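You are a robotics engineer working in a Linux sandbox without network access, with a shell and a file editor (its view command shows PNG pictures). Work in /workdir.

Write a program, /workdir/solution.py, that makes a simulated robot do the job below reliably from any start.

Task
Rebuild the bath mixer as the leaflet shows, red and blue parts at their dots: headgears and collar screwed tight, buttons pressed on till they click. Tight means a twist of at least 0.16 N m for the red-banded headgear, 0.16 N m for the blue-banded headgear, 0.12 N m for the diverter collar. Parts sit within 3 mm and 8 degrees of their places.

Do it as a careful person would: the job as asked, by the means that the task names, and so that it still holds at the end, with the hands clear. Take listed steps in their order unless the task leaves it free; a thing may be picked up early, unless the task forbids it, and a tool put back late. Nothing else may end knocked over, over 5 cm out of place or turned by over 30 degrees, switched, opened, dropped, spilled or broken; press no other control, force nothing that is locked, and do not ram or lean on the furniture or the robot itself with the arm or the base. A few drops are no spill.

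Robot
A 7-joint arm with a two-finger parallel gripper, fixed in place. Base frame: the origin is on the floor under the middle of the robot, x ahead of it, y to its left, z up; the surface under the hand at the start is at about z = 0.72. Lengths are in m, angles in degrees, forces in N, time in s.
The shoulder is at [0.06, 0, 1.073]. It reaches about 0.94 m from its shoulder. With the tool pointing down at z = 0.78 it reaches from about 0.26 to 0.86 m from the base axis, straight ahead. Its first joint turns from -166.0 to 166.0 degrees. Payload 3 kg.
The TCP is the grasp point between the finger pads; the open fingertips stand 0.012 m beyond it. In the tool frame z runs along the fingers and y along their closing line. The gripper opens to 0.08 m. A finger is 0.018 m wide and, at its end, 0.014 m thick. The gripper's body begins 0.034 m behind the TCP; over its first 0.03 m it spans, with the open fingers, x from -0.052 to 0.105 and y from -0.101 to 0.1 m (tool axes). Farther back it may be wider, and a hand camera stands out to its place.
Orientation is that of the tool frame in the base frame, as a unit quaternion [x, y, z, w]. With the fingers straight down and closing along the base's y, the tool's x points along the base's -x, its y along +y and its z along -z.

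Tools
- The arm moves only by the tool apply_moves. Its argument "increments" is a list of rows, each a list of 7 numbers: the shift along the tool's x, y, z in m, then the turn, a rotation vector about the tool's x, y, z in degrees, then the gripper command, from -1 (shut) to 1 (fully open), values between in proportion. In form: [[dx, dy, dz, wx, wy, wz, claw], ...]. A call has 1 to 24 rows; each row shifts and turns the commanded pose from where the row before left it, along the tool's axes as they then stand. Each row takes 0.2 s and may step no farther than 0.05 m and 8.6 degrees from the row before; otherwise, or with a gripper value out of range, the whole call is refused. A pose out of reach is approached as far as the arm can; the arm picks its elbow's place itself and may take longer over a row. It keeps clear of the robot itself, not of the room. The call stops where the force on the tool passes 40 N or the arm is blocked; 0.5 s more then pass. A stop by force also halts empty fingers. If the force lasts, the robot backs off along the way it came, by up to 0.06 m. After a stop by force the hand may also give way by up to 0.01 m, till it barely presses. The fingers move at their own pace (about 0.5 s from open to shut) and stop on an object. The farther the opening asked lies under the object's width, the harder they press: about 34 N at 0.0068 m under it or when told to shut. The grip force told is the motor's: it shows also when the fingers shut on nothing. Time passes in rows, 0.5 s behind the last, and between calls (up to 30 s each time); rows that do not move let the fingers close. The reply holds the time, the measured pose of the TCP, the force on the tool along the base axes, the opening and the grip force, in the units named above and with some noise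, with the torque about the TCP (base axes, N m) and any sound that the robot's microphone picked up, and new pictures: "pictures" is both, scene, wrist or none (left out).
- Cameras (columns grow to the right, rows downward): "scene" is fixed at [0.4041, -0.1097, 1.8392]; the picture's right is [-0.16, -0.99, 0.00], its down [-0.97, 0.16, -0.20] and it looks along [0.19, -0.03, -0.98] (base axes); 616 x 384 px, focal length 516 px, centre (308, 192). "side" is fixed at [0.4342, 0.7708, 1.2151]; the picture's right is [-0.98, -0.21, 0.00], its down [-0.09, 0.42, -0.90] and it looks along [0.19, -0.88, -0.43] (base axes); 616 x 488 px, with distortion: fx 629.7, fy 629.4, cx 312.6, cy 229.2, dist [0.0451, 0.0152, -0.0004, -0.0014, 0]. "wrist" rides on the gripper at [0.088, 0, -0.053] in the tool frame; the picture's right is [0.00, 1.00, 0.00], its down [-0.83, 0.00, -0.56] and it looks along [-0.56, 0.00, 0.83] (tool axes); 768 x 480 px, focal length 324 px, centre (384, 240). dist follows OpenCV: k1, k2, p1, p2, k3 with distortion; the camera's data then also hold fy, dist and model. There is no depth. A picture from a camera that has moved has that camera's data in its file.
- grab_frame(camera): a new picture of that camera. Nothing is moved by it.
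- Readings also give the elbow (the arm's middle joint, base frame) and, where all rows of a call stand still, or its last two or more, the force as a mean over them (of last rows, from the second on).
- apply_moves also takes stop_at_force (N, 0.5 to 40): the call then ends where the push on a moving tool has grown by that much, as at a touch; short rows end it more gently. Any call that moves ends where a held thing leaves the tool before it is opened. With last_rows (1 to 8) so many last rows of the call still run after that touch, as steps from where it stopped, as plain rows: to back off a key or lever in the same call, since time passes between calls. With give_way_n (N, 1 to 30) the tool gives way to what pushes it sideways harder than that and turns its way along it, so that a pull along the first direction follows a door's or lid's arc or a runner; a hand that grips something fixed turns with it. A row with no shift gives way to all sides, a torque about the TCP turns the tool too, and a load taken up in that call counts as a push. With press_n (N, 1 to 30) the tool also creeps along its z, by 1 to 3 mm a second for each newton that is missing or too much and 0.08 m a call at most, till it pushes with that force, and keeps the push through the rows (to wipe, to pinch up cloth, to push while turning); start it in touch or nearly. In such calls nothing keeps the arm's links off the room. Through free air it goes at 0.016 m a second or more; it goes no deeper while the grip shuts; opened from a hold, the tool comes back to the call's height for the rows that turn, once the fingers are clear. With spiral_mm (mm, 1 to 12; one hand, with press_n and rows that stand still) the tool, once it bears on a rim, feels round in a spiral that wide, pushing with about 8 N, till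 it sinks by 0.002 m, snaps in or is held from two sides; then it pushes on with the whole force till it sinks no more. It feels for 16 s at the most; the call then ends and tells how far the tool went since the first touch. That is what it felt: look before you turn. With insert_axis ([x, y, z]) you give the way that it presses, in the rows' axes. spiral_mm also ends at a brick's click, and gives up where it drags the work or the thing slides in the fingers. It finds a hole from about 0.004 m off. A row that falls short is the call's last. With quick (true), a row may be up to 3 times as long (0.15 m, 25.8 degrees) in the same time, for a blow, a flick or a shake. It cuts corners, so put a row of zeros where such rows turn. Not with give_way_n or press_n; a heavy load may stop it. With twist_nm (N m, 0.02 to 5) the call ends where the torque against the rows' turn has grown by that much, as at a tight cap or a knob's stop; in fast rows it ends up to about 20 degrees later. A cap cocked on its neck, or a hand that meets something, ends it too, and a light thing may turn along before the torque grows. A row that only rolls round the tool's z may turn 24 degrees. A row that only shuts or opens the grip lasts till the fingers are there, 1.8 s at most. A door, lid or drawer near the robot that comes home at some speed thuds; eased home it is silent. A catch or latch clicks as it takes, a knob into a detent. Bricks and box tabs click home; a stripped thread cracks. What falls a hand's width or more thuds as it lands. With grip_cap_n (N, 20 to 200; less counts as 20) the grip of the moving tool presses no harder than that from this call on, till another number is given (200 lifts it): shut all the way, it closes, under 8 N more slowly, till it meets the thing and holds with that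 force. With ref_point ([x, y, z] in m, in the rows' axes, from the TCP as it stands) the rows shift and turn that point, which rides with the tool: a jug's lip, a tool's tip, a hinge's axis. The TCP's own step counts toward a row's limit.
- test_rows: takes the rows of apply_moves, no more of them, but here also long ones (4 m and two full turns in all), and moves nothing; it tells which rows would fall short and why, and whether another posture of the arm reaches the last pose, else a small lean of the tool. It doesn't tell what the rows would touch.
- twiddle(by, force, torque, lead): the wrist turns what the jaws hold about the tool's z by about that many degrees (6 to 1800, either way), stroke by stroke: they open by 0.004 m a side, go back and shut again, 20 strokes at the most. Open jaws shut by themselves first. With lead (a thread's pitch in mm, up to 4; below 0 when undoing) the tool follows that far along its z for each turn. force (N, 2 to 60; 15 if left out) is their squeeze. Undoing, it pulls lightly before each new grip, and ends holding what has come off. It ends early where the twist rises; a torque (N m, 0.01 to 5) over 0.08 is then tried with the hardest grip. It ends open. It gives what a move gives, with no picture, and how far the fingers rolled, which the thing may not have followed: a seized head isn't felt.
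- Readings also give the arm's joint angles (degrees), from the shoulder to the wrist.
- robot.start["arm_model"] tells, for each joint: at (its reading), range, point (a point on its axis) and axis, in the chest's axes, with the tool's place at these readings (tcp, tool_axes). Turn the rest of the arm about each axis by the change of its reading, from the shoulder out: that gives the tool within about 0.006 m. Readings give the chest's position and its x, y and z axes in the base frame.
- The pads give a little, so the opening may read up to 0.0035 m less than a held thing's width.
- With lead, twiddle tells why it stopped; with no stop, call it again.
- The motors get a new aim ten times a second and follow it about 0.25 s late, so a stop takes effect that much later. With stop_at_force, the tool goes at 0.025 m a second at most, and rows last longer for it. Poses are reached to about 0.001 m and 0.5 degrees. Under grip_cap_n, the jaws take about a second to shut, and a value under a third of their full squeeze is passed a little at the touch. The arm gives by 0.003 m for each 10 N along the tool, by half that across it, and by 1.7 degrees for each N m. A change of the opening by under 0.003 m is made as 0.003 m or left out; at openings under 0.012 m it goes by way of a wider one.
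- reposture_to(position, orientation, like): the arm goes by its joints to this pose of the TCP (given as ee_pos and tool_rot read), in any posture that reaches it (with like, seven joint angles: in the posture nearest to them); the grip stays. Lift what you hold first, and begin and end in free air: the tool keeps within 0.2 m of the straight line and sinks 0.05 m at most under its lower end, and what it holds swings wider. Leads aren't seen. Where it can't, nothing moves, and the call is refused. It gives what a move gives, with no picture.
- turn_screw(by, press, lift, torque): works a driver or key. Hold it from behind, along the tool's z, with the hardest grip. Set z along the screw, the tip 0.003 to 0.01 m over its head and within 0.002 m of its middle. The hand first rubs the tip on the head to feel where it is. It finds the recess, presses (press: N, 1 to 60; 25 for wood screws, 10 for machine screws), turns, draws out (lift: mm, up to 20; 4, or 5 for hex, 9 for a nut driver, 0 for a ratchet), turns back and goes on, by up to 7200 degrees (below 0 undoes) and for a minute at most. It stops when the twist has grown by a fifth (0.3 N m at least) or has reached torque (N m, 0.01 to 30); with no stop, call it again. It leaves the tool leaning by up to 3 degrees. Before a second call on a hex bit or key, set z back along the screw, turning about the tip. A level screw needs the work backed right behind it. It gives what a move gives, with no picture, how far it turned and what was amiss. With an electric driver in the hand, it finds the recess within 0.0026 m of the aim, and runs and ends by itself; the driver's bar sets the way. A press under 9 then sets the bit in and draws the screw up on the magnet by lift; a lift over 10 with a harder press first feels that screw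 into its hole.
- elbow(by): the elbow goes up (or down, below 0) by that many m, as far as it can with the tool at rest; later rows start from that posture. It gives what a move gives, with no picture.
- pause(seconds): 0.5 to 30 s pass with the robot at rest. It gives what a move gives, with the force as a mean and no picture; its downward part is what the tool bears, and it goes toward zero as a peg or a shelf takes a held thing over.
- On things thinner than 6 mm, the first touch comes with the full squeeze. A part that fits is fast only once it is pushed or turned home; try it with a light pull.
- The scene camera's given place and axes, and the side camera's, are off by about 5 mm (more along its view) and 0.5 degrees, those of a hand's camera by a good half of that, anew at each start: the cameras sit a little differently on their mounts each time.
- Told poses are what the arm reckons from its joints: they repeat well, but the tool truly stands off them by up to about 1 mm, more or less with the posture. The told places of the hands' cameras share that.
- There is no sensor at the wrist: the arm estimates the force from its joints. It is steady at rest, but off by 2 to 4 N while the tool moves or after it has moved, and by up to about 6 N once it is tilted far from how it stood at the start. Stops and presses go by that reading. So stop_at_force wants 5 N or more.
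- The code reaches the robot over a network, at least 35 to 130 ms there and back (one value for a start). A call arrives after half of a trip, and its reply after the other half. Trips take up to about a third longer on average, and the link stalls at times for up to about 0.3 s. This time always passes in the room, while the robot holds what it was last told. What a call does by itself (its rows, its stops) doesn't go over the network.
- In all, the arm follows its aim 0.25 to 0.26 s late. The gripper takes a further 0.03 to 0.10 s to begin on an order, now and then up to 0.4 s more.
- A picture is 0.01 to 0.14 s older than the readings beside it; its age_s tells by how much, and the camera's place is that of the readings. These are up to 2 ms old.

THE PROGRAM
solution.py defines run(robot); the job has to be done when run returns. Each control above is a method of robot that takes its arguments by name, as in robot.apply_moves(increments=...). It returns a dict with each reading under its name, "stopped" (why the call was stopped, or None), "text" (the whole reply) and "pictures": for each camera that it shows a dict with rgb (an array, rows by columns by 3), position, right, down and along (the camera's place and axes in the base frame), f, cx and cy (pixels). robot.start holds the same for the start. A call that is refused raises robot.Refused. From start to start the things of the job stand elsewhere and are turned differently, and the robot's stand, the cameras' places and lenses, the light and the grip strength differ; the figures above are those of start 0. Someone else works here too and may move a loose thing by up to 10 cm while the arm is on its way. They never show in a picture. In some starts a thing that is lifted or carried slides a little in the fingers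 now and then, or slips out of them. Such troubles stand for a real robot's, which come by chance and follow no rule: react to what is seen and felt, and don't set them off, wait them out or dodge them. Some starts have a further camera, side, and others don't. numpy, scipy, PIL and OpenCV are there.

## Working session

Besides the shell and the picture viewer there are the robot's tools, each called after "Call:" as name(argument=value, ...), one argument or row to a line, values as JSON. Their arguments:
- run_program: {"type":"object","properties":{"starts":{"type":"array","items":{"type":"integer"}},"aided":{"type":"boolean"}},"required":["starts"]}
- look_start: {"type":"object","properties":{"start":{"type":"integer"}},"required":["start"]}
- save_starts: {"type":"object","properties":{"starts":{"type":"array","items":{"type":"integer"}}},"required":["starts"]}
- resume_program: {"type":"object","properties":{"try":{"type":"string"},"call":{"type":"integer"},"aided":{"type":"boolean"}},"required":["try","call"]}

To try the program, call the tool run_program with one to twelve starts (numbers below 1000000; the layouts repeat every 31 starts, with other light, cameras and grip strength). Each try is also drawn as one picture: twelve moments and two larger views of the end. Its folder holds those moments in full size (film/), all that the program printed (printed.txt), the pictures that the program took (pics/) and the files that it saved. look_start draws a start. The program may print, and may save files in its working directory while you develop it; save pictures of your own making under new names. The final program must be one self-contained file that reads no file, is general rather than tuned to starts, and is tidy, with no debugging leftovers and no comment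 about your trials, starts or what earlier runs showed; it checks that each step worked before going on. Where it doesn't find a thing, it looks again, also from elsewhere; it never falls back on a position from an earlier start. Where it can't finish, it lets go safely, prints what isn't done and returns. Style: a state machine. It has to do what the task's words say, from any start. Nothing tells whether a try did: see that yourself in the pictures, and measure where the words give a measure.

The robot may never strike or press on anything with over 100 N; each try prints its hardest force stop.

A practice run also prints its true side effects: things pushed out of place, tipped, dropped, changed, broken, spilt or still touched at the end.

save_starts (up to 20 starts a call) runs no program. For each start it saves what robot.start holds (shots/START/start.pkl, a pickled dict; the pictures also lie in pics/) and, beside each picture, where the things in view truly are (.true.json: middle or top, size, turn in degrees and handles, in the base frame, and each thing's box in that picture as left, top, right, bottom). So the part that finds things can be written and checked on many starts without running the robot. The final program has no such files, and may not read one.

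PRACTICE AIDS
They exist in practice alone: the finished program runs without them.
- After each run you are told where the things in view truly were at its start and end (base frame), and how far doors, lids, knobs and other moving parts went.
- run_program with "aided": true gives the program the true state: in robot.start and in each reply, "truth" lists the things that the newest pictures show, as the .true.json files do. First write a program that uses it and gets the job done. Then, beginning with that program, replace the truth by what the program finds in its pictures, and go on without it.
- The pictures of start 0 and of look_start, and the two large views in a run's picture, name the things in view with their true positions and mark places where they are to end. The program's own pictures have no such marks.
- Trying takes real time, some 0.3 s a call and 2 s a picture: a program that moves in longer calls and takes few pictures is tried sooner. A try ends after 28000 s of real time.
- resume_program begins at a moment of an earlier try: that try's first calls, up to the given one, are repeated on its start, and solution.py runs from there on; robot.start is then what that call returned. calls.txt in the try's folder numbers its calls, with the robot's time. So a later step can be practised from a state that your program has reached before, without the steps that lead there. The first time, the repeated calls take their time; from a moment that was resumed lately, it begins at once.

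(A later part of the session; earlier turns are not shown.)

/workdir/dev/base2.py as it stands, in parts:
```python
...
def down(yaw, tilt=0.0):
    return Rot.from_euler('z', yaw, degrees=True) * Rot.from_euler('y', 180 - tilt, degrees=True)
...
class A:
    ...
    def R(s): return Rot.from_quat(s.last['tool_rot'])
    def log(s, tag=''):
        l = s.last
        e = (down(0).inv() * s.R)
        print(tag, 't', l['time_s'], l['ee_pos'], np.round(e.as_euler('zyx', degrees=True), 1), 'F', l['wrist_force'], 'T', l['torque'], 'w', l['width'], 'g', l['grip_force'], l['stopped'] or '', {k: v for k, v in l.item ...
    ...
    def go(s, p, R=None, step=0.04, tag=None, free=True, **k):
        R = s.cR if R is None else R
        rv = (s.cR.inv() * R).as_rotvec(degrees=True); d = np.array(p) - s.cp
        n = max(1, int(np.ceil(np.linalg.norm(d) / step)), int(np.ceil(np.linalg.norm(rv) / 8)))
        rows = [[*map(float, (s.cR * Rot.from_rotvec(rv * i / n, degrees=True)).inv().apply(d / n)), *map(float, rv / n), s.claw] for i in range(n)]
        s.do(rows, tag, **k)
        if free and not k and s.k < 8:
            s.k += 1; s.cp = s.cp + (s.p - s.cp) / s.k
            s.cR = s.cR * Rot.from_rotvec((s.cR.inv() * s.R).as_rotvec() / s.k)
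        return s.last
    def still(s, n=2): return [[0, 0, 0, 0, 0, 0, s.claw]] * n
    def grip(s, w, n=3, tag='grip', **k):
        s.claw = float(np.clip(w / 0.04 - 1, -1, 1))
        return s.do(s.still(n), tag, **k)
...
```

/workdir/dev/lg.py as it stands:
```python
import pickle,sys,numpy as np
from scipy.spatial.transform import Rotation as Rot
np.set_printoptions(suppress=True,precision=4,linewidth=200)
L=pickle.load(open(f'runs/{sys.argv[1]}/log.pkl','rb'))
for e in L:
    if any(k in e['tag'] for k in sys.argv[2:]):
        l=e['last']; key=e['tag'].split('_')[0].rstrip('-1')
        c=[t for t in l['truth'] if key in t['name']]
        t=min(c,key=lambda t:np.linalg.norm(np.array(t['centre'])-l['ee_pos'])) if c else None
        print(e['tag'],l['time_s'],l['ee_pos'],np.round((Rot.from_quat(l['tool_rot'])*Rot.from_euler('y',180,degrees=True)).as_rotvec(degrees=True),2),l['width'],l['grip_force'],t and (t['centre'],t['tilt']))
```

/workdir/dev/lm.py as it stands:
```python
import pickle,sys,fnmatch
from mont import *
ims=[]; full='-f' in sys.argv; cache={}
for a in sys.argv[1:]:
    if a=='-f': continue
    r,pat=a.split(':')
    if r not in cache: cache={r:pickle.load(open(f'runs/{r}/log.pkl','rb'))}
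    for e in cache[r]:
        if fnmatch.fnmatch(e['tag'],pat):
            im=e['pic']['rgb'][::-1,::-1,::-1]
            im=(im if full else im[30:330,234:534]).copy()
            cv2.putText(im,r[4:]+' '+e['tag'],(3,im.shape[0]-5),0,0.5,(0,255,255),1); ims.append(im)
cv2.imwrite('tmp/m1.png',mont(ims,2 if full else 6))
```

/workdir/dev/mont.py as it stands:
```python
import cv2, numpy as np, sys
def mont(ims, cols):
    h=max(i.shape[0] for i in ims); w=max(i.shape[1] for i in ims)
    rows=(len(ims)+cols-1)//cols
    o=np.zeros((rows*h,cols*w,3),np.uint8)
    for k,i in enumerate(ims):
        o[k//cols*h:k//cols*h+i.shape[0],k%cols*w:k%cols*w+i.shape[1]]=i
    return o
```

View /workdir/tmp/m1.png

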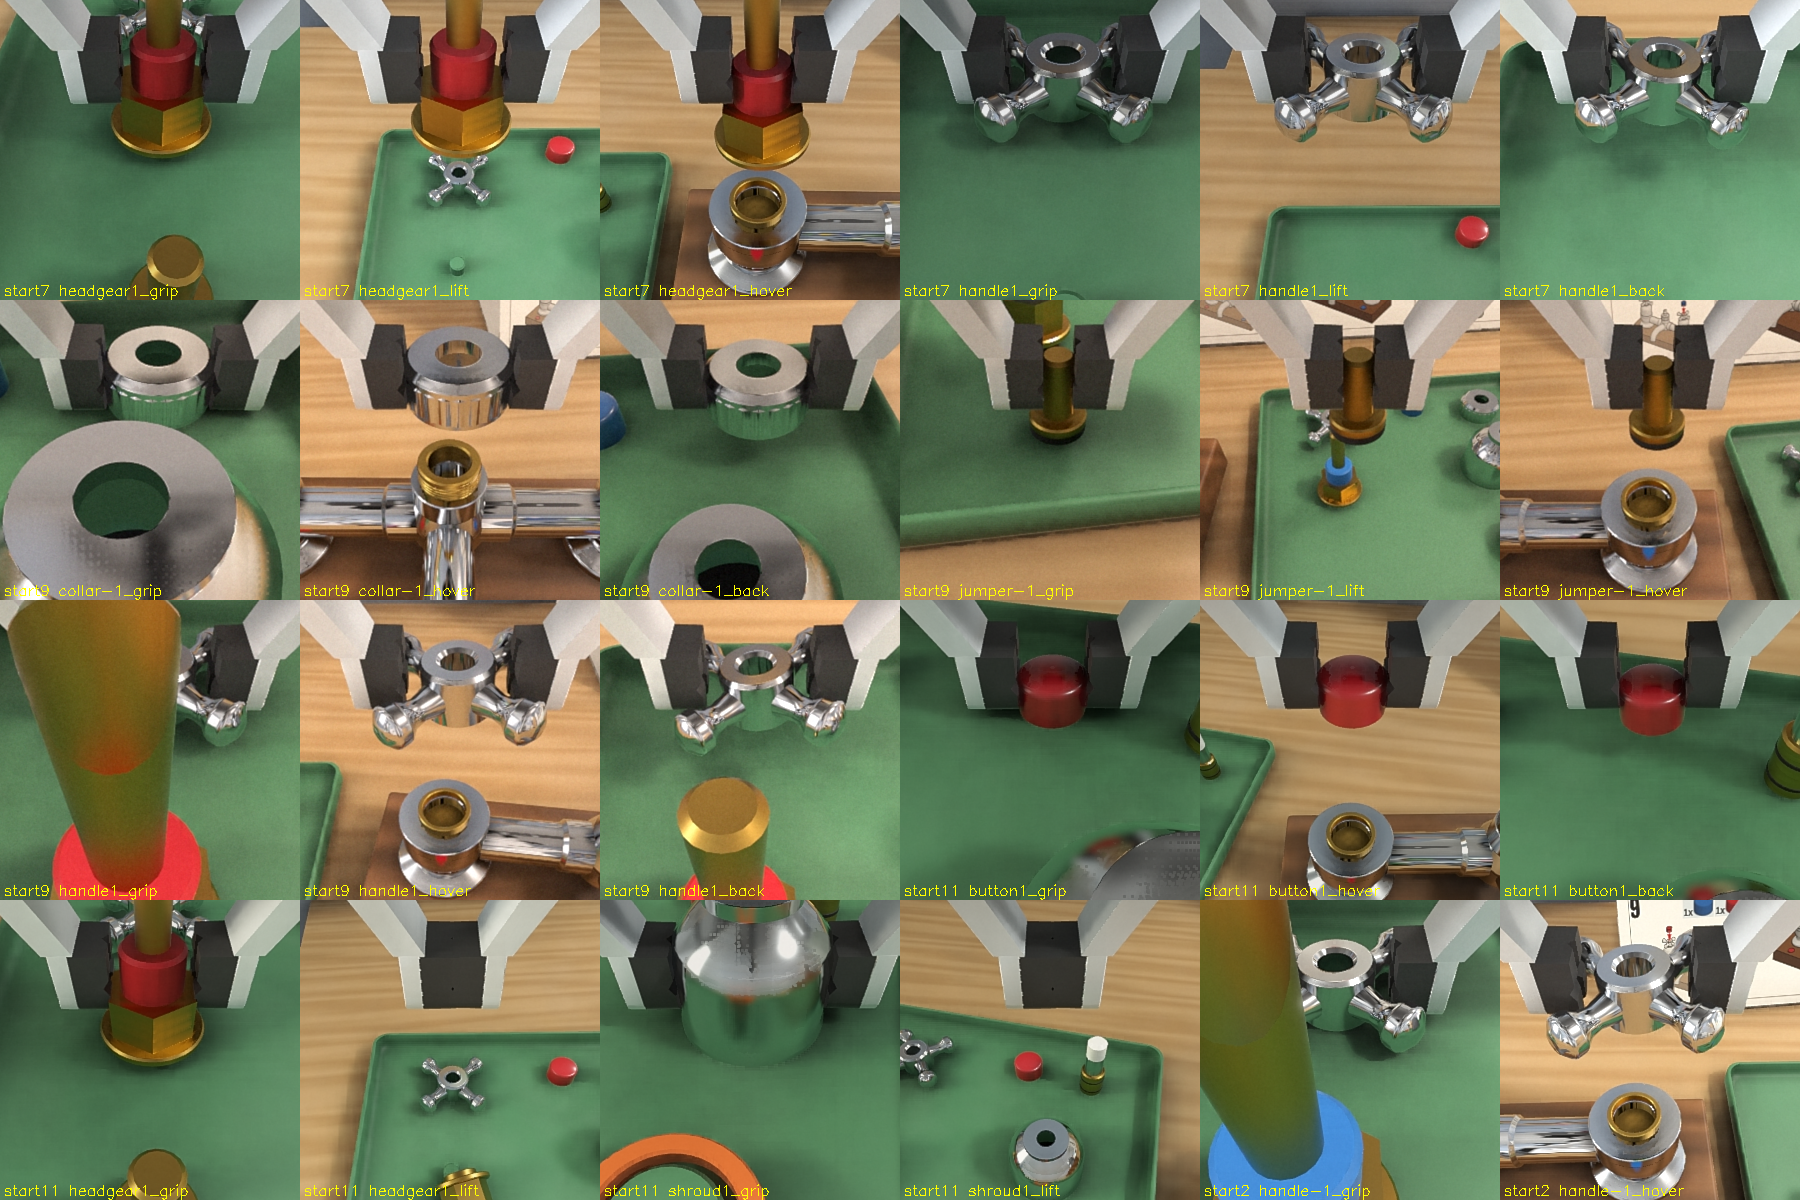

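```bash
cd /workdir
python3 - <<'E'
s=open('/workdir/dev/base2.py').read()
s=s.replace("""        if free and not k and s.k < 8:
            s.k += 1; s.cp = s.cp + (s.p - s.cp) / s.k
            s.cR = s.cR * Rot.from_rotvec((s.cR.inv() * s.R).as_rotvec() / s.k)""","""        if free and not k:
            s.cp = s.cp + (s.p - s.cp) * 0.4
            s.cR = s.cR * Rot.from_rotvec((s.cR.inv() * s.R).as_rotvec() * 0.4)""")
open('/workdir/dev/base2.py','w').write(s)
E
cat > dev/ex7.py <<'E'
GR = {'piston': (.757, .011, .790), 'collar': (.7265, .0312, .807), 'jumper': (.740, .0088, .788), 'ring': (.731, .0343, .795), 'headgear': (.7395, .0238, .8), 'shroud': (.732, .043, .795), 'handle': (.7265, .0312, .832), 'button': (.7265, .0195, .849)}
def run(robot):
    a = A(robot); a.log = lambda tag='': None
    LOG = []
    def shot(tag, cams='wrist'):
        a.last = robot.apply_moves(increments=a.still(1), pictures=cams)
        LOG.append(dict(tag=tag, pic=a.last['pictures']['wrist'], last={k: v for k, v in a.last.items() if k != 'pictures'}))
        return a.last['truth']
    def near(T, key, xy):
        c = [t for t in T if key in t['name']]
        return min(c, key=lambda t: np.linalg.norm(np.array(t['centre'][:2]) - xy)) if c else None
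    b = [t for t in robot.start['truth'] if 'body' in t['name']][0]
    yaw = b['yaw'] + 90; y = np.radians(yaw); back = np.array([np.cos(y), np.sin(y)]); left = np.array([-np.sin(y), np.cos(y)])
    neck = np.array(b['centre'][:2]) + 0.0305 * back
    a.go([*a.cp[:2], 0.97]); a.go([*(neck - 0.03 * back), 0.97], down(yaw)); shot('body_high')
    for d in (-80, -30, 30, 80):
        a.go([*neck, 0.86], down(yaw + d)); shot(f'body_{d}')
    for k in (1, -1):
        for d in (45 * k, -45 * k):
            a.go([*(neck + 0.09 * k * left), 0.85], down(yaw + d)); shot(f'tap{k}_{d}')
    P = {}
    for k in (1, -1):
        a.go([*a.cp[:2], 0.92])
        c = neck + 0.29 * k * left - 0.04 * back
        for j, q in enumerate([c + 0.05 * back, c - 0.03 * back]):
            r = q - [0.06, 0]; q = [0.06, 0] + r * min(1, 0.78 / np.linalg.norm(r))
            a.go([*q, 0.92], down(yaw)); T = shot(f'tray{k}_{j}')
            for t in T:
                for key in GR:
                    if key in t['name'] and (np.array(t['centre'][:2]) - neck) @ left * k > 0: P[key, k] = t
    n = 0
    for key in GR:
        for k in (1, -1):
            if (key, k) not in P: continue
            xy = np.array(P[key, k]['centre'][:2]); tip, w, foot = GR[key]
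            r = xy - [0.06, 0]
            if np.linalg.norm(r) > 0.79: continue
            a.go([*a.cp[:2], 0.88]); a.go([*xy, 0.88], down(yaw)); a.go([*xy, 0.82])
            t = near(shot(f'{key}{k}_v0'), key, xy)
            if t and np.linalg.norm(t['centre'][:2] - xy) > 0.004:
                print('MOVED', key, k, xy, t['centre'], t['yaw'], t['tilt']); xy = np.array(t['centre'][:2])
            if not t or t['tilt'] > 10 or np.linalg.norm(xy - [0.06, 0]) > 0.79: continue
            gy = t['yaw'] + 90
            if key == 'handle': gy = (t['yaw'] + 45 - yaw - 90 + 45) % 90 - 45 + yaw + 90
            elif key == 'headgear': gy = (gy - yaw + 30) % 60 - 30 + yaw
            else: gy = yaw
            a.grip(w + 0.018, n=1); a.go([*xy, 0.81], down(gy)); a.go([*xy, tip + 0.025]); a.go([*xy, tip + 0.012], step=0.005)
            a.grip(0, n=1); n += 1
            def rel(tag):
                t = near(shot(f'{key}{k}_{tag}'), key, a.p[:2])
                if t is None: return np.full(4, 99.), None
                return np.r_[a.R.inv().apply(np.array(t['centre']) - a.p) * 1000, t['tilt']], t
            r0, t0 = rel('grip')
            if abs(a.last['width'] - w) > 0.003: print('MISS', key, k, a.last['width'], t0['centre'], xy); a.grip(0.06); continue
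            seat = neck + (0 if key in ('piston', 'collar') else 0.09 * k) * left
            z = max(foot + 0.01, 0.822) + tip + 0.012 - 0.724; lost = False; ts = a.last['time_s']
            for tag, ps in (('hover', [[*xy, z], [*seat, z]]), ('back', [[*xy, z], [*xy, tip + 0.02]])):
                for p in ps:
                    a.go(p, step=0.008 if abs(p[2] - a.cp[2]) > 0.01 else 0.02)
                    if a.last['stopped']:
                        print('STOP', n, key, k, tag, a.last['stopped'][:40], np.round((a.p - [*xy, tip + 0.012]) * 1000), round(a.last['time_s'] - ts, 1), a.last['width'], a.last.get('heard')); break
                r1, t = rel(tag)
                if abs(r1 - r0).max() > 1.6: print('SLID', n, key, k, tag, np.round(r1 - r0, 1), a.last['width'], t and (t['centre'], t['tilt']))
                r0 = r1
                if a.last['width'] < 0.003: lost = True; break
            if not lost: a.go([*xy, tip + 0.0125], step=0.004, stop_at_force=10)
            else: a.grip(0.08, n=1); a.go([*xy, 0.88]); shot(f'{key}{k}_fell0'); a.go([*xy, 0.86], down(yaw + 70)); shot(f'{key}{k}_fell1')
            a.grip(w + 0.018, n=2); a.go([*a.cp[:2], 0.88]); a.grip(0.08, n=1)
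    a.go([*a.cp[:2], 0.95])
    print(n, 'picks')
    pickle.dump(LOG, open('log.pkl', 'wb'))
E
cat dev/base2.py dev/ex7.py > solution.py
```

```text
(no output)
```

Call:
run_program(
  starts=[11,13,15,16,18,20,22,24,26,28],
  aided=true,
)

```text
start 11: the program ran to its end; ended at 383 s after 262 calls; force stops 0; side effects: none; picture: runs/016_start11/film.png
truly, at the start (base frame, m): bath mixer body middle [0.493, 0.44, 0.766], turned -38.0 degrees; tap jumper middle [0.221, 0.698, 0.737], turned -52.0 degrees; fibre sealing ring middle [0.295, 0.604, 0.734], turned -52.0 degrees; bell shroud middle [0.35, 0.647, 0.742], turned -52.0 degrees; crosshead handle middle [0.324, 0.775, 0.732], turned -7.0 degrees; tap jumper middle [0.629, 0.261, 0.737], turned -45.0 degrees; fibre sealing ring middle [0.714, 0.177, 0.734], turned -45.0 degrees; bell shroud middle [0.764, 0.226, 0.742], turned -45.0 degrees; crosshead handle middle [0.721, 0.351, 0.732], turned 0.0 degrees; diverter piston middle [0.41, 0.678, 0.747], turned -52.0 degrees; red-banded headgear middle [0.269, 0.735, 0.754], turned -52.0 degrees; red tap button middle [0.385, 0.718, 0.73], turned 94.0 degrees; blue-banded headgear middle [0.672, 0.304, 0.754], turned -45.0 degrees; blue tap button middle [0.775, 0.305, 0.73], turned -45.0 degrees; diverter collar middle [0.819, 0.264, 0.731], turned -45.0 degrees; hot tap tray middle [0.312, 0.693, 0.728], turned -52.0 degrees
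truly, at the end (base frame, m): bath mixer body middle [0.493, 0.44, 0.766], turned -38.0 degrees; tap jumper middle [0.221, 0.698, 0.737], turned -50.0 degrees; fibre sealing ring middle [0.293, 0.605, 0.735], turned -52.0 degrees; bell shroud middle [0.35, 0.647, 0.742], turned -53.0 degrees; crosshead handle middle [0.323, 0.776, 0.732], turned -7.0 degrees; tap jumper middle [0.63, 0.262, 0.737], turned -45.0 degrees; fibre sealing ring middle [0.714, 0.177, 0.734], turned -45.0 degrees; bell shroud middle [0.765, 0.227, 0.742], turned -50.0 degrees; crosshead handle middle [0.723, 0.352, 0.732], turned 1.0 degrees; diverter piston middle [0.41, 0.678, 0.747], turned -51.0 degrees; red-banded headgear middle [0.368, 0.581, 0.74], turned -130.0 degrees; red tap button middle [0.385, 0.718, 0.73], turned 92.0 degrees; blue-banded headgear middle [0.672, 0.304, 0.754], turned -45.0 degrees; blue tap button middle [0.775, 0.304, 0.73], turned -45.0 degrees; diverter collar middle [0.819, 0.264, 0.731], turned -45.0 degrees; cold tap tray middle [0.72, 0.267, 0.728], turned -45.0 degrees
SLID 2 jumper 1 hover [-0.7 -0.8  2.   0. ] 0.0087 ([0.442, 0.519, 0.834], 0)
STOP 6 headgear 1 hover stopped in row 14: the held thing left t [ 173. -215.   97.] 6.6 0.0 None
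SLID 6 headgear 1 hover [ 20.6  93.7 110.6  82. ] 0.0 ([0.368, 0.581, 0.74], 82)
SLID 8 shroud 1 hover [-0.4 -0.6  2.6  0. ] 0.0417 ([0.441, 0.518, 0.837], 0)
MISS handle -1 0.0207 [0.722, 0.351, 0.732] [0.721 0.351]
12 picks

start 13: the program ran to its end; ended at 401 s after 261 calls; force stops 0; side effects: none; picture: runs/016_start13/film.png
truly, at the start (base frame, m): bath mixer body middle [0.504, 0.478, 0.766], turned -41.0 degrees; tap jumper middle [0.219, 0.672, 0.737], turned -45.0 degrees; fibre sealing ring middle [0.304, 0.587, 0.734], turned -45.0 degrees; bell shroud middle [0.343, 0.655, 0.742], turned -77.0 degrees; crosshead handle middle [0.311, 0.761, 0.732], turned 0.0 degrees; tap jumper middle [0.629, 0.261, 0.737], turned -45.0 degrees; fibre sealing ring middle [0.714, 0.177, 0.734], turned -45.0 degrees; bell shroud middle [0.764, 0.226, 0.742], turned -45.0 degrees; crosshead handle middle [0.721, 0.351, 0.732], turned 0.0 degrees; diverter piston middle [0.409, 0.674, 0.747], turned -45.0 degrees; red-banded headgear middle [0.262, 0.714, 0.754], turned -45.0 degrees; red tap button middle [0.371, 0.708, 0.73], turned 22.0 degrees; blue-banded headgear middle [0.672, 0.304, 0.754], turned -45.0 degrees; blue tap button middle [0.781, 0.312, 0.73], turned 143.0 degrees; diverter collar middle [0.819, 0.264, 0.731], turned -45.0 degrees
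truly, at the end (base frame, m): bath mixer body middle [0.504, 0.478, 0.766], turned -41.0 degrees; tap jumper middle [0.219, 0.672, 0.737], turned -51.0 degrees; fibre sealing ring middle [0.304, 0.587, 0.734], turned -45.0 degrees; bell shroud middle [0.343, 0.656, 0.742], turned -77.0 degrees; crosshead handle middle [0.311, 0.761, 0.732], turned 0.0 degrees; tap jumper middle [0.629, 0.262, 0.737], turned -51.0 degrees; fibre sealing ring middle [0.713, 0.177, 0.734], turned -58.0 degrees; bell shroud middle [0.764, 0.226, 0.742], turned -48.0 degrees; crosshead handle middle [0.722, 0.352, 0.732], turned 1.0 degrees; diverter piston middle [0.409, 0.674, 0.747], turned -45.0 degrees; red-banded headgear middle [0.262, 0.714, 0.754], turned -46.0 degrees; red tap button middle [0.371, 0.708, 0.73], turned 21.0 degrees; blue-banded headgear middle [0.671, 0.304, 0.754], turned -44.0 degrees; blue tap button middle [0.781, 0.313, 0.73], turned 159.0 degrees; diverter collar middle [0.819, 0.264, 0.731], turned -45.0 degrees; cold tap tray middle [0.72, 0.267, 0.728], turned -45.0 degrees
SLID 2 jumper 1 back [-0.2  0.2  2.7  0. ] 0.0088 ([0.219, 0.672, 0.743], 0)
SLID 7 headgear -1 hover [-0.5 -0.  15.3  1. ] 0.0166 ([0.593, 0.443, 0.838], 1)
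MISS handle -1 0.0209 [0.722, 0.351, 0.732] [0.721 0.351]
12 picks

start 15: the program ran to its end; ended at 446 s after 292 calls; force stops 2, the hardest at 61 N; side effects: none; picture: runs/016_start15/film.png
truly, at the start (base frame, m): bath mixer body middle [0.684, 0.008, 0.766], turned -96.0 degrees; tap jumper middle [0.592, 0.395, 0.737], turned -99.0 degrees; fibre sealing ring middle [0.572, 0.276, 0.734], turned -99.0 degrees; bell shroud middle [0.641, 0.265, 0.742], turned -99.0 degrees; crosshead handle middle [0.735, 0.371, 0.732], turned 102.0 degrees; tap jumper middle [0.58, -0.21, 0.737], turned -90.0 degrees; fibre sealing ring middle [0.58, -0.33, 0.734], turned -90.0 degrees; bell shroud middle [0.65, -0.33, 0.742], turned -90.0 degrees; crosshead handle middle [0.708, -0.212, 0.732], turned -45.0 degrees; diverter piston middle [0.705, 0.243, 0.747], turned -99.0 degrees; red-banded headgear middle [0.651, 0.385, 0.754], turned -99.0 degrees; red tap button middle [0.711, 0.281, 0.73], turned -13.0 degrees; blue-banded headgear middle [0.64, -0.21, 0.754], turned -90.0 degrees; blue tap button middle [0.72, -0.291, 0.73], turned -36.0 degrees; diverter collar middle [0.716, -0.342, 0.731], turned -90.0 degrees; hot tap tray middle [0.649, 0.325, 0.728], turned -99.0 degrees
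truly, at the end (base frame, m): bath mixer body middle [0.684, 0.008, 0.766], turned -96.0 degrees; tap jumper middle [0.593, 0.395, 0.737], turned -103.0 degrees; fibre sealing ring middle [0.573, 0.276, 0.734], turned -100.0 degrees; bell shroud middle [0.642, 0.264, 0.742], turned -99.0 degrees; crosshead handle middle [0.71, 0.37, 0.732], turned 104.0 degrees; tap jumper middle [0.58, -0.21, 0.737], turned -90.0 degrees; fibre sealing ring middle [0.58, -0.33, 0.734], turned -90.0 degrees; bell shroud middle [0.651, -0.33, 0.742], turned -90.0 degrees; crosshead handle middle [0.709, -0.212, 0.732], turned -45.0 degrees; diverter piston middle [0.704, 0.213, 0.738], turned -133.0 degrees; red-banded headgear middle [0.651, 0.385, 0.754], turned -99.0 degrees; red tap button middle [0.711, 0.281, 0.73], turned -13.0 degrees; blue-banded headgear middle [0.64, -0.21, 0.754], turned -90.0 degrees; blue tap button middle [0.719, -0.291, 0.73], turned -36.0 degrees; diverter collar middle [0.716, -0.342, 0.731], turned -90.0 degrees; cold tap tray middle [0.648, -0.27, 0.728], turned -90.0 degrees
MISS handle 1 0.0 [0.718, 0.366, 0.732] [0.735 0.371]
MISS handle -1 0.0208 [0.71, -0.213, 0.732] [ 0.708 -0.212]
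14 picks

start 16: the program ran to its end; ended at 451 s after 292 calls; force stops 0; side effects: none; picture: runs/016_start16/film.png
truly, at the start (base frame, m): bath mixer body middle [0.614, 0.015, 0.766], turned -98.0 degrees; tap jumper middle [0.58, 0.37, 0.737], turned -90.0 degrees; fibre sealing ring middle [0.58, 0.25, 0.734], turned -90.0 degrees; bell shroud middle [0.65, 0.25, 0.742], turned -90.0 degrees; crosshead handle middle [0.708, 0.368, 0.732], turned -45.0 degrees; tap jumper middle [0.58, -0.21, 0.737], turned -90.0 degrees; fibre sealing ring middle [0.58, -0.33, 0.734], turned -90.0 degrees; bell shroud middle [0.65, -0.33, 0.742], turned -90.0 degrees; crosshead handle middle [0.708, -0.212, 0.732], turned -45.0 degrees; diverter piston middle [0.716, 0.238, 0.747], turned -90.0 degrees; red-banded headgear middle [0.64, 0.37, 0.754], turned -90.0 degrees; red tap button middle [0.727, 0.3, 0.73], turned 52.0 degrees; blue-banded headgear middle [0.64, -0.21, 0.754], turned -90.0 degrees; blue tap button middle [0.735, -0.295, 0.73], turned -42.0 degrees; diverter collar middle [0.716, -0.342, 0.731], turned -90.0 degrees
truly, at the end (base frame, m): bath mixer body middle [0.614, 0.015, 0.766], turned -98.0 degrees; tap jumper middle [0.58, 0.369, 0.737], turned -90.0 degrees; fibre sealing ring middle [0.58, 0.249, 0.734], turned -90.0 degrees; bell shroud middle [0.65, 0.25, 0.742], turned -90.0 degrees; crosshead handle middle [0.709, 0.368, 0.732], turned -45.0 degrees; tap jumper middle [0.581, -0.21, 0.737], turned -90.0 degrees; fibre sealing ring middle [0.581, -0.33, 0.734], turned -90.0 degrees; bell shroud middle [0.651, -0.331, 0.742], turned -90.0 degrees; crosshead handle middle [0.708, -0.213, 0.732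], turned -46.0 degrees; diverter piston middle [0.716, 0.237, 0.747], turned -90.0 degrees; red-banded headgear middle [0.64, 0.369, 0.754], turned -89.0 degrees; red tap button middle [0.727, 0.299, 0.73], turned 52.0 degrees; blue-banded headgear middle [0.641, -0.21, 0.754], turned -90.0 degrees; blue tap button middle [0.736, -0.296, 0.73], turned -42.0 degrees; diverter collar middle [0.716, -0.342, 0.731], turned -90.0 degrees; mixer leaflet middle [0.928, -0.245, 0.853], turned -100.0 degrees
MISS handle 1 0.021 [0.708, 0.368, 0.732] [0.708 0.368]
MISS handle -1 0.021 [0.708, -0.213, 0.732] [ 0.708 -0.212]
14 picks

start 18: the program ran to its end; ended at 383 s after 263 calls; force stops 2, the hardest at 89 N; side effects: none; picture: runs/016_start18/film.png
truly, at the start (base frame, m): bath mixer body middle [0.654, -0.065, 0.766], turned -89.0 degrees; tap jumper middle [0.58, 0.27, 0.737], turned -90.0 degrees; fibre sealing ring middle [0.58, 0.15, 0.734], turned -90.0 degrees; bell shroud middle [0.65, 0.15, 0.742], turned -90.0 degrees; crosshead handle middle [0.708, 0.268, 0.732], turned -45.0 degrees; tap jumper middle [0.58, -0.31, 0.737], turned -90.0 degrees; fibre sealing ring middle [0.58, -0.43, 0.734], turned -90.0 degrees; bell shroud middle [0.642, -0.404, 0.742], turned 25.0 degrees; crosshead handle middle [0.708, -0.312, 0.732], turned -45.0 degrees; diverter piston middle [0.716, 0.138, 0.747], turned -90.0 degrees; red-banded headgear middle [0.64, 0.27, 0.754], turned -90.0 degrees; red tap button middle [0.727, 0.175, 0.73], turned -33.0 degrees; blue-banded headgear middle [0.64, -0.31, 0.754], turned -90.0 degrees; blue tap button middle [0.732, -0.385, 0.73], turned -18.0 degrees; diverter collar middle [0.716,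 -0.442, 0.731], turned -90.0 degrees; hot tap tray middle [0.648, 0.21, 0.728], turned -90.0 degrees
truly, at the end (base frame, m): bath mixer body middle [0.654, -0.065, 0.766], turned -89.0 degrees; tap jumper middle [0.581, 0.27, 0.737], turned -93.0 degrees; fibre sealing ring middle [0.58, 0.149, 0.734], turned -90.0 degrees; bell shroud middle [0.652, 0.149, 0.742], turned -90.0 degrees; crosshead handle middle [0.71, 0.269, 0.732], turned -45.0 degrees; tap jumper middle [0.58, -0.31, 0.737], turned -90.0 degrees; fibre sealing ring middle [0.58, -0.43, 0.734], turned -90.0 degrees; bell shroud middle [0.643, -0.404, 0.742], turned 25.0 degrees; crosshead handle middle [0.71, -0.312, 0.732], turned -45.0 degrees; diverter piston middle [0.714, 0.133, 0.747], turned -120.0 degrees; red-banded headgear middle [0.641, 0.27, 0.754], turned -89.0 degrees; red tap button middle [0.727, 0.171, 0.73], turned -34.0 degrees; blue-banded headgear middle [0.64, -0.311, 0.754], turned -90.0 degrees; blue tap button middle [0.732, -0.385, 0.73], turned -18.0 degrees; diverter collar middle [0.716, -0.442, 0.731], turned -90.0 degrees; cold tap tray middle [0.648, -0.37, 0.728], turned -90.0 degrees
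MISS handle 1 0.0211 [0.71, 0.269, 0.732] [0.708 0.268]
MISS handle -1 0.0211 [0.71, -0.313, 0.732] [ 0.708 -0.312]
MISS button 1 0.0 [0.727, 0.171, 0.73] [0.727 0.175]
13 picks

start 20: the program ran to its end; ended at 467 s after 292 calls; force stops 0; side effects: none; picture: runs/016_start20/film.png
truly, at the start (base frame, m): bath mixer body middle [0.609, -0.036, 0.766], turned -90.0 degrees; tap jumper middle [0.601, 0.342, 0.737], turned -101.0 degrees; fibre sealing ring middle [0.579, 0.224, 0.734], turned -101.0 degrees; bell shroud middle [0.627, 0.278, 0.742], turned -166.0 degrees; crosshead handle middle [0.727, 0.316, 0.732], turned -56.0 degrees; tap jumper middle [0.58, -0.26, 0.737], turned -90.0 degrees; fibre sealing ring middle [0.58, -0.38, 0.734], turned -90.0 degrees; bell shroud middle [0.65, -0.38, 0.742], turned -90.0 degrees; crosshead handle middle [0.708, -0.262, 0.732], turned -45.0 degrees; diverter piston middle [0.71, 0.187, 0.747], turned -101.0 degrees; red-banded headgear middle [0.66, 0.331, 0.754], turned -101.0 degrees; red tap button middle [0.72, 0.246, 0.73], turned -101.0 degrees; blue-banded headgear middle [0.64, -0.26, 0.754], turned -90.0 degrees; blue tap button middle [0.714, -0.332, 0.73], turned -90.0 degrees; diverter collar middle [0.716, -0.392, 0.731], turned -90.0 degrees; hot tap tray middle [0.657, 0.271, 0.728], turned -101.0 degrees
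truly, at the end (base frame, m): bath mixer body middle [0.609, -0.036, 0.766], turned -90.0 degrees; tap jumper middle [0.602, 0.342, 0.737], turned -101.0 degrees; fibre sealing ring middle [0.579, 0.224, 0.734], turned -101.0 degrees; bell shroud middle [0.627, 0.278, 0.742], turned -166.0 degrees; crosshead handle middle [0.727, 0.317, 0.732], turned -54.0 degrees; tap jumper middle [0.58, -0.26, 0.737], turned -90.0 degrees; fibre sealing ring middle [0.58, -0.379, 0.734], turned -90.0 degrees; bell shroud middle [0.65, -0.38, 0.742], turned -90.0 degrees; crosshead handle middle [0.708, -0.262, 0.732], turned -45.0 degrees; diverter piston middle [0.711, 0.186, 0.747], turned -101.0 degrees; red-banded headgear middle [0.661, 0.332, 0.754], turned -101.0 degrees; red tap button middle [0.72, 0.246, 0.73], turned -101.0 degrees; blue-banded headgear middle [0.641, -0.26, 0.754], turned -90.0 degrees; blue tap button middle [0.714, -0.332, 0.73], turned -90.0 degrees; diverter collar middle [0.716, -0.392, 0.731], turned -95.0 degrees; cold tap tray middle [0.648, -0.32, 0.728], turned -90.0 degrees
SLID 7 headgear 1 back [0.2 0.2 3.  0. ] 0.0234 ([0.661, 0.331, 0.76], 0)
MISS handle 1 0.0211 [0.728, 0.317, 0.732] [0.727 0.316]
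MISS handle -1 0.0211 [0.708, -0.262, 0.732] [ 0.708 -0.262]
14 picks

start 22: the program ran to its end; ended at 439 s after 292 calls; force stops 0; side effects: none; picture: runs/016_start22/film.png
truly, at the start (base frame, m): bath mixer body middle [0.609, -0.048, 0.766], turned -90.0 degrees; tap jumper middle [0.58, 0.32, 0.737], turned -90.0 degrees; fibre sealing ring middle [0.58, 0.2, 0.734], turned -90.0 degrees; bell shroud middle [0.65, 0.2, 0.742], turned -90.0 degrees; crosshead handle middle [0.708, 0.318, 0.732], turned -45.0 degrees; tap jumper middle [0.58, -0.26, 0.737], turned -90.0 degrees; fibre sealing ring middle [0.58, -0.38, 0.734], turned -90.0 degrees; bell shroud middle [0.656, -0.348, 0.742], turned 67.0 degrees; crosshead handle middle [0.708, -0.262, 0.732], turned -45.0 degrees; diverter piston middle [0.716, 0.188, 0.747], turned -90.0 degrees; red-banded headgear middle [0.64, 0.32, 0.754], turned -90.0 degrees; red tap button middle [0.714, 0.248, 0.73], turned -90.0 degrees; blue-banded headgear middle [0.64, -0.26, 0.754], turned -90.0 degrees; blue tap button middle [0.714, -0.332, 0.73], turned -90.0 degrees; diverter collar middle [0.716, -0.392, 0.731], turned -90.0 degrees
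truly, at the end (base frame, m): bath mixer body middle [0.609, -0.048, 0.766], turned -90.0 degrees; tap jumper middle [0.58, 0.32, 0.737], turned -90.0 degrees; fibre sealing ring middle [0.58, 0.2, 0.734], turned -90.0 degrees; bell shroud middle [0.665, 0.263, 0.742], turned -81.0 degrees; crosshead handle middle [0.709, 0.319, 0.732], turned -44.0 degrees; tap jumper middle [0.581, -0.26, 0.737], turned -90.0 degrees; fibre sealing ring middle [0.58, -0.38, 0.734], turned -90.0 degrees; bell shroud middle [0.656, -0.347, 0.742], turned 68.0 degrees; crosshead handle middle [0.709, -0.263, 0.732], turned -46.0 degrees; diverter piston middle [0.716, 0.188, 0.747], turned -90.0 degrees; red-banded headgear middle [0.639, 0.32, 0.754], turned -89.0 degrees; red tap button middle [0.714, 0.248, 0.73], turned -90.0 degrees; blue-banded headgear middle [0.641, -0.261, 0.754], turned -90.0 degrees; blue tap button middle [0.714, -0.332, 0.73], turned -90.0 degrees; diverter collar middle [0.716, -0.392, 0.731], turned -90.0 degrees; cold tap tray middle [0.648, -0.32, 0.728], turned -90.0 degrees
MISS handle 1 0.0211 [0.709, 0.319, 0.732] [0.708 0.318]
MISS handle -1 0.0211 [0.709, -0.263, 0.732] [ 0.708 -0.262]
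14 picks

start 24: the program ran to its end; ended at 442 s after 292 calls; force stops 0; side effects: none; picture: runs/016_start24/film.png
truly, at the start (base frame, m): bath mixer body middle [0.648, -0.033, 0.766], turned -80.0 degrees; tap jumper middle [0.58, 0.32, 0.737], turned -90.0 degrees; fibre sealing ring middle [0.58, 0.2, 0.734], turned -90.0 degrees; bell shroud middle [0.65, 0.2, 0.742], turned -90.0 degrees; crosshead handle middle [0.708, 0.318, 0.732], turned -45.0 degrees; tap jumper middle [0.58, -0.26, 0.737], turned -90.0 degrees; fibre sealing ring middle [0.58, -0.38, 0.734], turned -90.0 degrees; bell shroud middle [0.65, -0.371, 0.742], turned 81.0 degrees; crosshead handle middle [0.708, -0.262, 0.732], turned -45.0 degrees; diverter piston middle [0.716, 0.188, 0.747], turned -90.0 degrees; red-banded headgear middle [0.64, 0.32, 0.754], turned -90.0 degrees; red tap button middle [0.729, 0.225, 0.73], turned -138.0 degrees; blue-banded headgear middle [0.64, -0.26, 0.754], turned -90.0 degrees; blue tap button middle [0.714, -0.332, 0.73], turned -90.0 degrees; diverter collar middle [0.716, -0.392, 0.731], turned -90.0 degrees; hot tap tray middle [0.648, 0.26, 0.728], turned -90.0 degrees
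truly, at the end (base frame, m): bath mixer body middle [0.648, -0.033, 0.766], turned -80.0 degrees; tap jumper middle [0.58, 0.32, 0.737], turned -90.0 degrees; fibre sealing ring middle [0.581, 0.2, 0.734], turned -90.0 degrees; bell shroud middle [0.65, 0.2, 0.742], turned -96.0 degrees; crosshead handle middle [0.707, 0.319, 0.732], turned -45.0 degrees; tap jumper middle [0.58, -0.26, 0.737], turned -90.0 degrees; fibre sealing ring middle [0.58, -0.379, 0.734], turned -90.0 degrees; bell shroud middle [0.65, -0.371, 0.742], turned 82.0 degrees; crosshead handle middle [0.708, -0.263, 0.732], turned -45.0 degrees; diverter piston middle [0.716, 0.188, 0.747], turned -90.0 degrees; red-banded headgear middle [0.64, 0.32, 0.754], turned -89.0 degrees; red tap button middle [0.73, 0.225, 0.73], turned -147.0 degrees; blue-banded headgear middle [0.64, -0.26, 0.754], turned -90.0 degrees; blue tap button middle [0.714, -0.331, 0.73], turned -90.0 degrees; diverter collar middle [0.716, -0.392, 0.731], turned -94.0 degrees; cold tap tray middle [0.648, -0.32, 0.728], turned -90.0 degrees
MISS handle 1 0.021 [0.708, 0.319, 0.732] [0.708 0.318]
MISS handle -1 0.021 [0.708, -0.263, 0.732] [ 0.708 -0.262]
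14 picks

start 26: the program ran to its end; ended at 471 s after 292 calls; force stops 0; side effects: none; picture: runs/016_start26/film.png
truly, at the start (base frame, m): bath mixer body middle [0.608, -0.065, 0.766], turned -88.0 degrees; tap jumper middle [0.587, 0.273, 0.737], turned -91.0 degrees; fibre sealing ring middle [0.584, 0.153, 0.734], turned -91.0 degrees; bell shroud middle [0.654, 0.151, 0.742], turned -91.0 degrees; crosshead handle middle [0.715, 0.267, 0.732], turned -46.0 degrees; tap jumper middle [0.591, -0.298, 0.737], turned -97.0 degrees; fibre sealing ring middle [0.577, -0.417, 0.734], turned -97.0 degrees; bell shroud middle [0.646, -0.426, 0.742], turned -97.0 degrees; crosshead handle middle [0.718, -0.316, 0.732], turned -52.0 degrees; diverter piston middle [0.72, 0.137, 0.747], turned -91.0 degrees; red-banded headgear middle [0.647, 0.271, 0.754], turned -91.0 degrees; red tap button middle [0.719, 0.197, 0.73], turned -91.0 degrees; blue-banded headgear middle [0.651, -0.306, 0.754], turned -97.0 degrees; blue tap button middle [0.716, -0.386, 0.73], turned -97.0 degrees; diverter collar middle [0.71, -0.446, 0.731], turned -97.0 degrees; hot tap tray middle [0.654, 0.211, 0.728], turned -91.0 degrees
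truly, at the end (base frame, m): bath mixer body middle [0.608, -0.065, 0.766], turned -88.0 degrees; tap jumper middle [0.587, 0.272, 0.737], turned -92.0 degrees; fibre sealing ring middle [0.584, 0.152, 0.734], turned -92.0 degrees; bell shroud middle [0.654, 0.15, 0.742], turned -91.0 degrees; crosshead handle middle [0.717, 0.267, 0.732], turned -46.0 degrees; tap jumper middle [0.592, -0.299, 0.737], turned -97.0 degrees; fibre sealing ring middle [0.577, -0.417, 0.734], turned -97.0 degrees; bell shroud middle [0.646, -0.426, 0.742], turned -97.0 degrees; crosshead handle middle [0.719, -0.317, 0.732], turned -53.0 degrees; diverter piston middle [0.72, 0.137, 0.747], turned -93.0 degrees; red-banded headgear middle [0.647, 0.27, 0.754], turned -91.0 degrees; red tap button middle [0.72, 0.196, 0.73], turned -91.0 degrees; blue-banded headgear middle [0.651, -0.306, 0.754], turned -97.0 degrees; blue tap button middle [0.715, -0.387, 0.73], turned -97.0 degrees; diverter collar middle [0.71, -0.447, 0.731], turned -98.0 degrees; cold tap tray middle [0.652, -0.367, 0.728], turned -97.0 degrees
MISS handle 1 0.021 [0.717, 0.267, 0.732] [0.715 0.267]
MISS handle -1 0.021 [0.719, -0.317, 0.732] [ 0.718 -0.316]
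14 picks

start 28: the program ran to its end; ended at 451 s after 292 calls; force stops 1, the hardest at 45 N; side effects: none; picture: runs/016_start28/film.png
truly, at the start (base frame, m): bath mixer body middle [0.652, -0.018, 0.766], turned -91.0 degrees; tap jumper middle [0.58, 0.32, 0.737], turned -90.0 degrees; fibre sealing ring middle [0.58, 0.2, 0.734], turned -90.0 degrees; bell shroud middle [0.65, 0.2, 0.742], turned -90.0 degrees; crosshead handle middle [0.708, 0.318, 0.732], turned -45.0 degrees; tap jumper middle [0.58, -0.26, 0.737], turned -90.0 degrees; fibre sealing ring middle [0.58, -0.38, 0.734], turned -90.0 degrees; bell shroud middle [0.65, -0.38, 0.742], turned -90.0 degrees; crosshead handle middle [0.708, -0.262, 0.732], turned -45.0 degrees; diverter piston middle [0.716, 0.188, 0.747], turned -90.0 degrees; red-banded headgear middle [0.64, 0.32, 0.754], turned -90.0 degrees; red tap button middle [0.714, 0.248, 0.73], turned -90.0 degrees; blue-banded headgear middle [0.64, -0.26, 0.754], turned -90.0 degrees; blue tap button middle [0.714, -0.332, 0.73], turned -90.0 degrees; diverter collar middle [0.716, -0.392, 0.731], turned -90.0 degrees; hot tap tray middle [0.648, 0.26, 0.728], turned -90.0 degrees
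truly, at the end (base frame, m): bath mixer body middle [0.652, -0.018, 0.766], turned -91.0 degrees; tap jumper middle [0.58, 0.32, 0.737], turned -90.0 degrees; fibre sealing ring middle [0.58, 0.2, 0.734], turned -90.0 degrees; bell shroud middle [0.65, 0.2, 0.742], turned -90.0 degrees; crosshead handle middle [0.709, 0.319, 0.732], turned -45.0 degrees; tap jumper middle [0.58, -0.26, 0.737], turned -90.0 degrees; fibre sealing ring middle [0.58, -0.38, 0.734], turned -90.0 degrees; bell shroud middle [0.649, -0.38, 0.742], turned -85.0 degrees; crosshead handle middle [0.71, -0.263, 0.732], turned -47.0 degrees; diverter piston middle [0.717, 0.187, 0.747], turned -90.0 degrees; red-banded headgear middle [0.64, 0.32, 0.754], turned -90.0 degrees; red tap button middle [0.714, 0.248, 0.73], turned -90.0 degrees; blue-banded headgear middle [0.64, -0.26, 0.754], turned -90.0 degrees; blue tap button middle [0.714, -0.332, 0.73], turned -90.0 degrees; diverter collar middle [0.716, -0.392, 0.731], turned -90.0 degrees; cold tap tray middle [0.648, -0.32, 0.728], turned -90.0 degrees
MISS handle 1 0.021 [0.709, 0.319, 0.732] [0.708 0.318]
MISS handle -1 0.021 [0.71, -0.263, 0.732] [ 0.708 -0.262]
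14 picks
```

```bash
cd /workdir
python3 dev/lg.py 016_start18 handle button1 piston; python3 dev/lg.py 016_start15 handle1 button1;  python3 dev/lg.py 016_start22 shroud1; grep -n -i "stop\|force" runs/016_start18/calls.txt runs/016_start15/calls.txt runs/016_start28/calls.txt | head;  python3 dev/lm.py '016_start22:handle*_grip' '016_start18:button1_*' '016_start15:handle1_*' '016_start13:headgear-1_[gh]*' '016_start11:headgear1_f*'
```

```text
piston1_v0 46.9 [0.716, 0.138, 0.8204] [ 0.   -0.    1.03] 0.0799 0.1 ([0.716, 0.138, 0.747], 0)
piston1_grip 52.4 [0.7154, 0.1381, 0.7687] [ 0.   -0.    1.03] 0.0111 32.0 ([0.716, 0.138, 0.747], 1)
piston1_hover 59.0 [0.684, -0.0651, 0.8662] [ 0.   -0.    1.03] 0.0111 31.8 ([0.684, -0.065, 0.845], 1)
piston1_back 65.4 [0.7155, 0.1381, 0.7769] [ 0.   -0.    1.03] 0.0111 32.3 ([0.716, 0.138, 0.755], 1)
handle1_v0 310.7 [0.7083, 0.2682, 0.8214] [ 0.34 -0.11  0.92] 0.0797 0.1 ([0.708, 0.268, 0.732], 0)
handle1_grip 318.6 [0.7093, 0.2696, 0.7485] [ 0.76  0.76 89.84] 0.0211 31.5 ([0.71, 0.269, 0.732], 0)
handle-1_v0 327.2 [0.7075, -0.3122, 0.82] [-0.34 -0.11  1.15] 0.0599 0.1 ([0.708, -0.312, 0.732], 0)
handle-1_grip 334.8 [0.7099, -0.313, 0.7487] [ 0.51  0.51 90.08] 0.0211 31.8 ([0.71, -0.313, 0.732], 1)
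button1_v0 342.8 [0.7277, 0.1751, 0.8194] [ 0.23 -0.57  0.92] 0.0599 0.0 ([0.727, 0.175, 0.73], 0)
button1_grip 349.2 [0.7299, 0.1747, 0.7484] [-1.03  0.92  0.92] 0.0 24.6 ([0.727, 0.171, 0.73], 0)
handle1_v0 354.5 [0.735, 0.3709, 0.8205] [ 0.11 -0.   -6.07] 0.0797 0.0 ([0.735, 0.371, 0.732], 0)
handle1_grip 361.5 [0.736, 0.376, 0.7523] [ 1.2  -0.   57.13] 0.0 33.8 ([0.718, 0.366, 0.732], 0)
button1_v0 385.6 [0.7101, 0.2813, 0.8186] [ 0.11 -0.23 -5.73] 0.0598 0.0 ([0.711, 0.281, 0.73], 0)
button1_grip 392.4 [0.7118, 0.2808, 0.739] [-0.   -0.23 -6.19] 0.0192 44.4 ([0.711, 0.281, 0.731], 0)
button1_hover 399.7 [0.7243, 0.0935, 0.8733] [-0.   -0.23 -6.19] 0.0192 44.1 ([0.724, 0.094, 0.865], 0)
button1_back 406.8 [0.7114, 0.2812, 0.7471] [ 0.11 -0.23 -6.19] 0.0192 44.2 ([0.711, 0.281, 0.739], 0)
shroud1_v0 288.5 [0.6501, 0.1998, 0.8195] [-0.11  0.11  0.11] 0.0801 0.0 ([0.65, 0.2, 0.742], 0)
shroud1_grip 294.7 [0.6498, 0.1993, 0.7442] [-0.11  0.23  0.11] 0.0429 32.2 ([0.65, 0.2, 0.742], 0)
shroud1_hover 300.7 [0.6392, 0.0429, 0.8411] [-0.11  0.23  0.11] 0.0429 32.1 ([0.639, 0.043, 0.839], 0)
shroud1_back 306.7 [0.6515, 0.1999, 0.7521] [-0.11  0.11  0.11] 0.0429 31.9 ([0.651, 0.2, 0.75], 0)
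```

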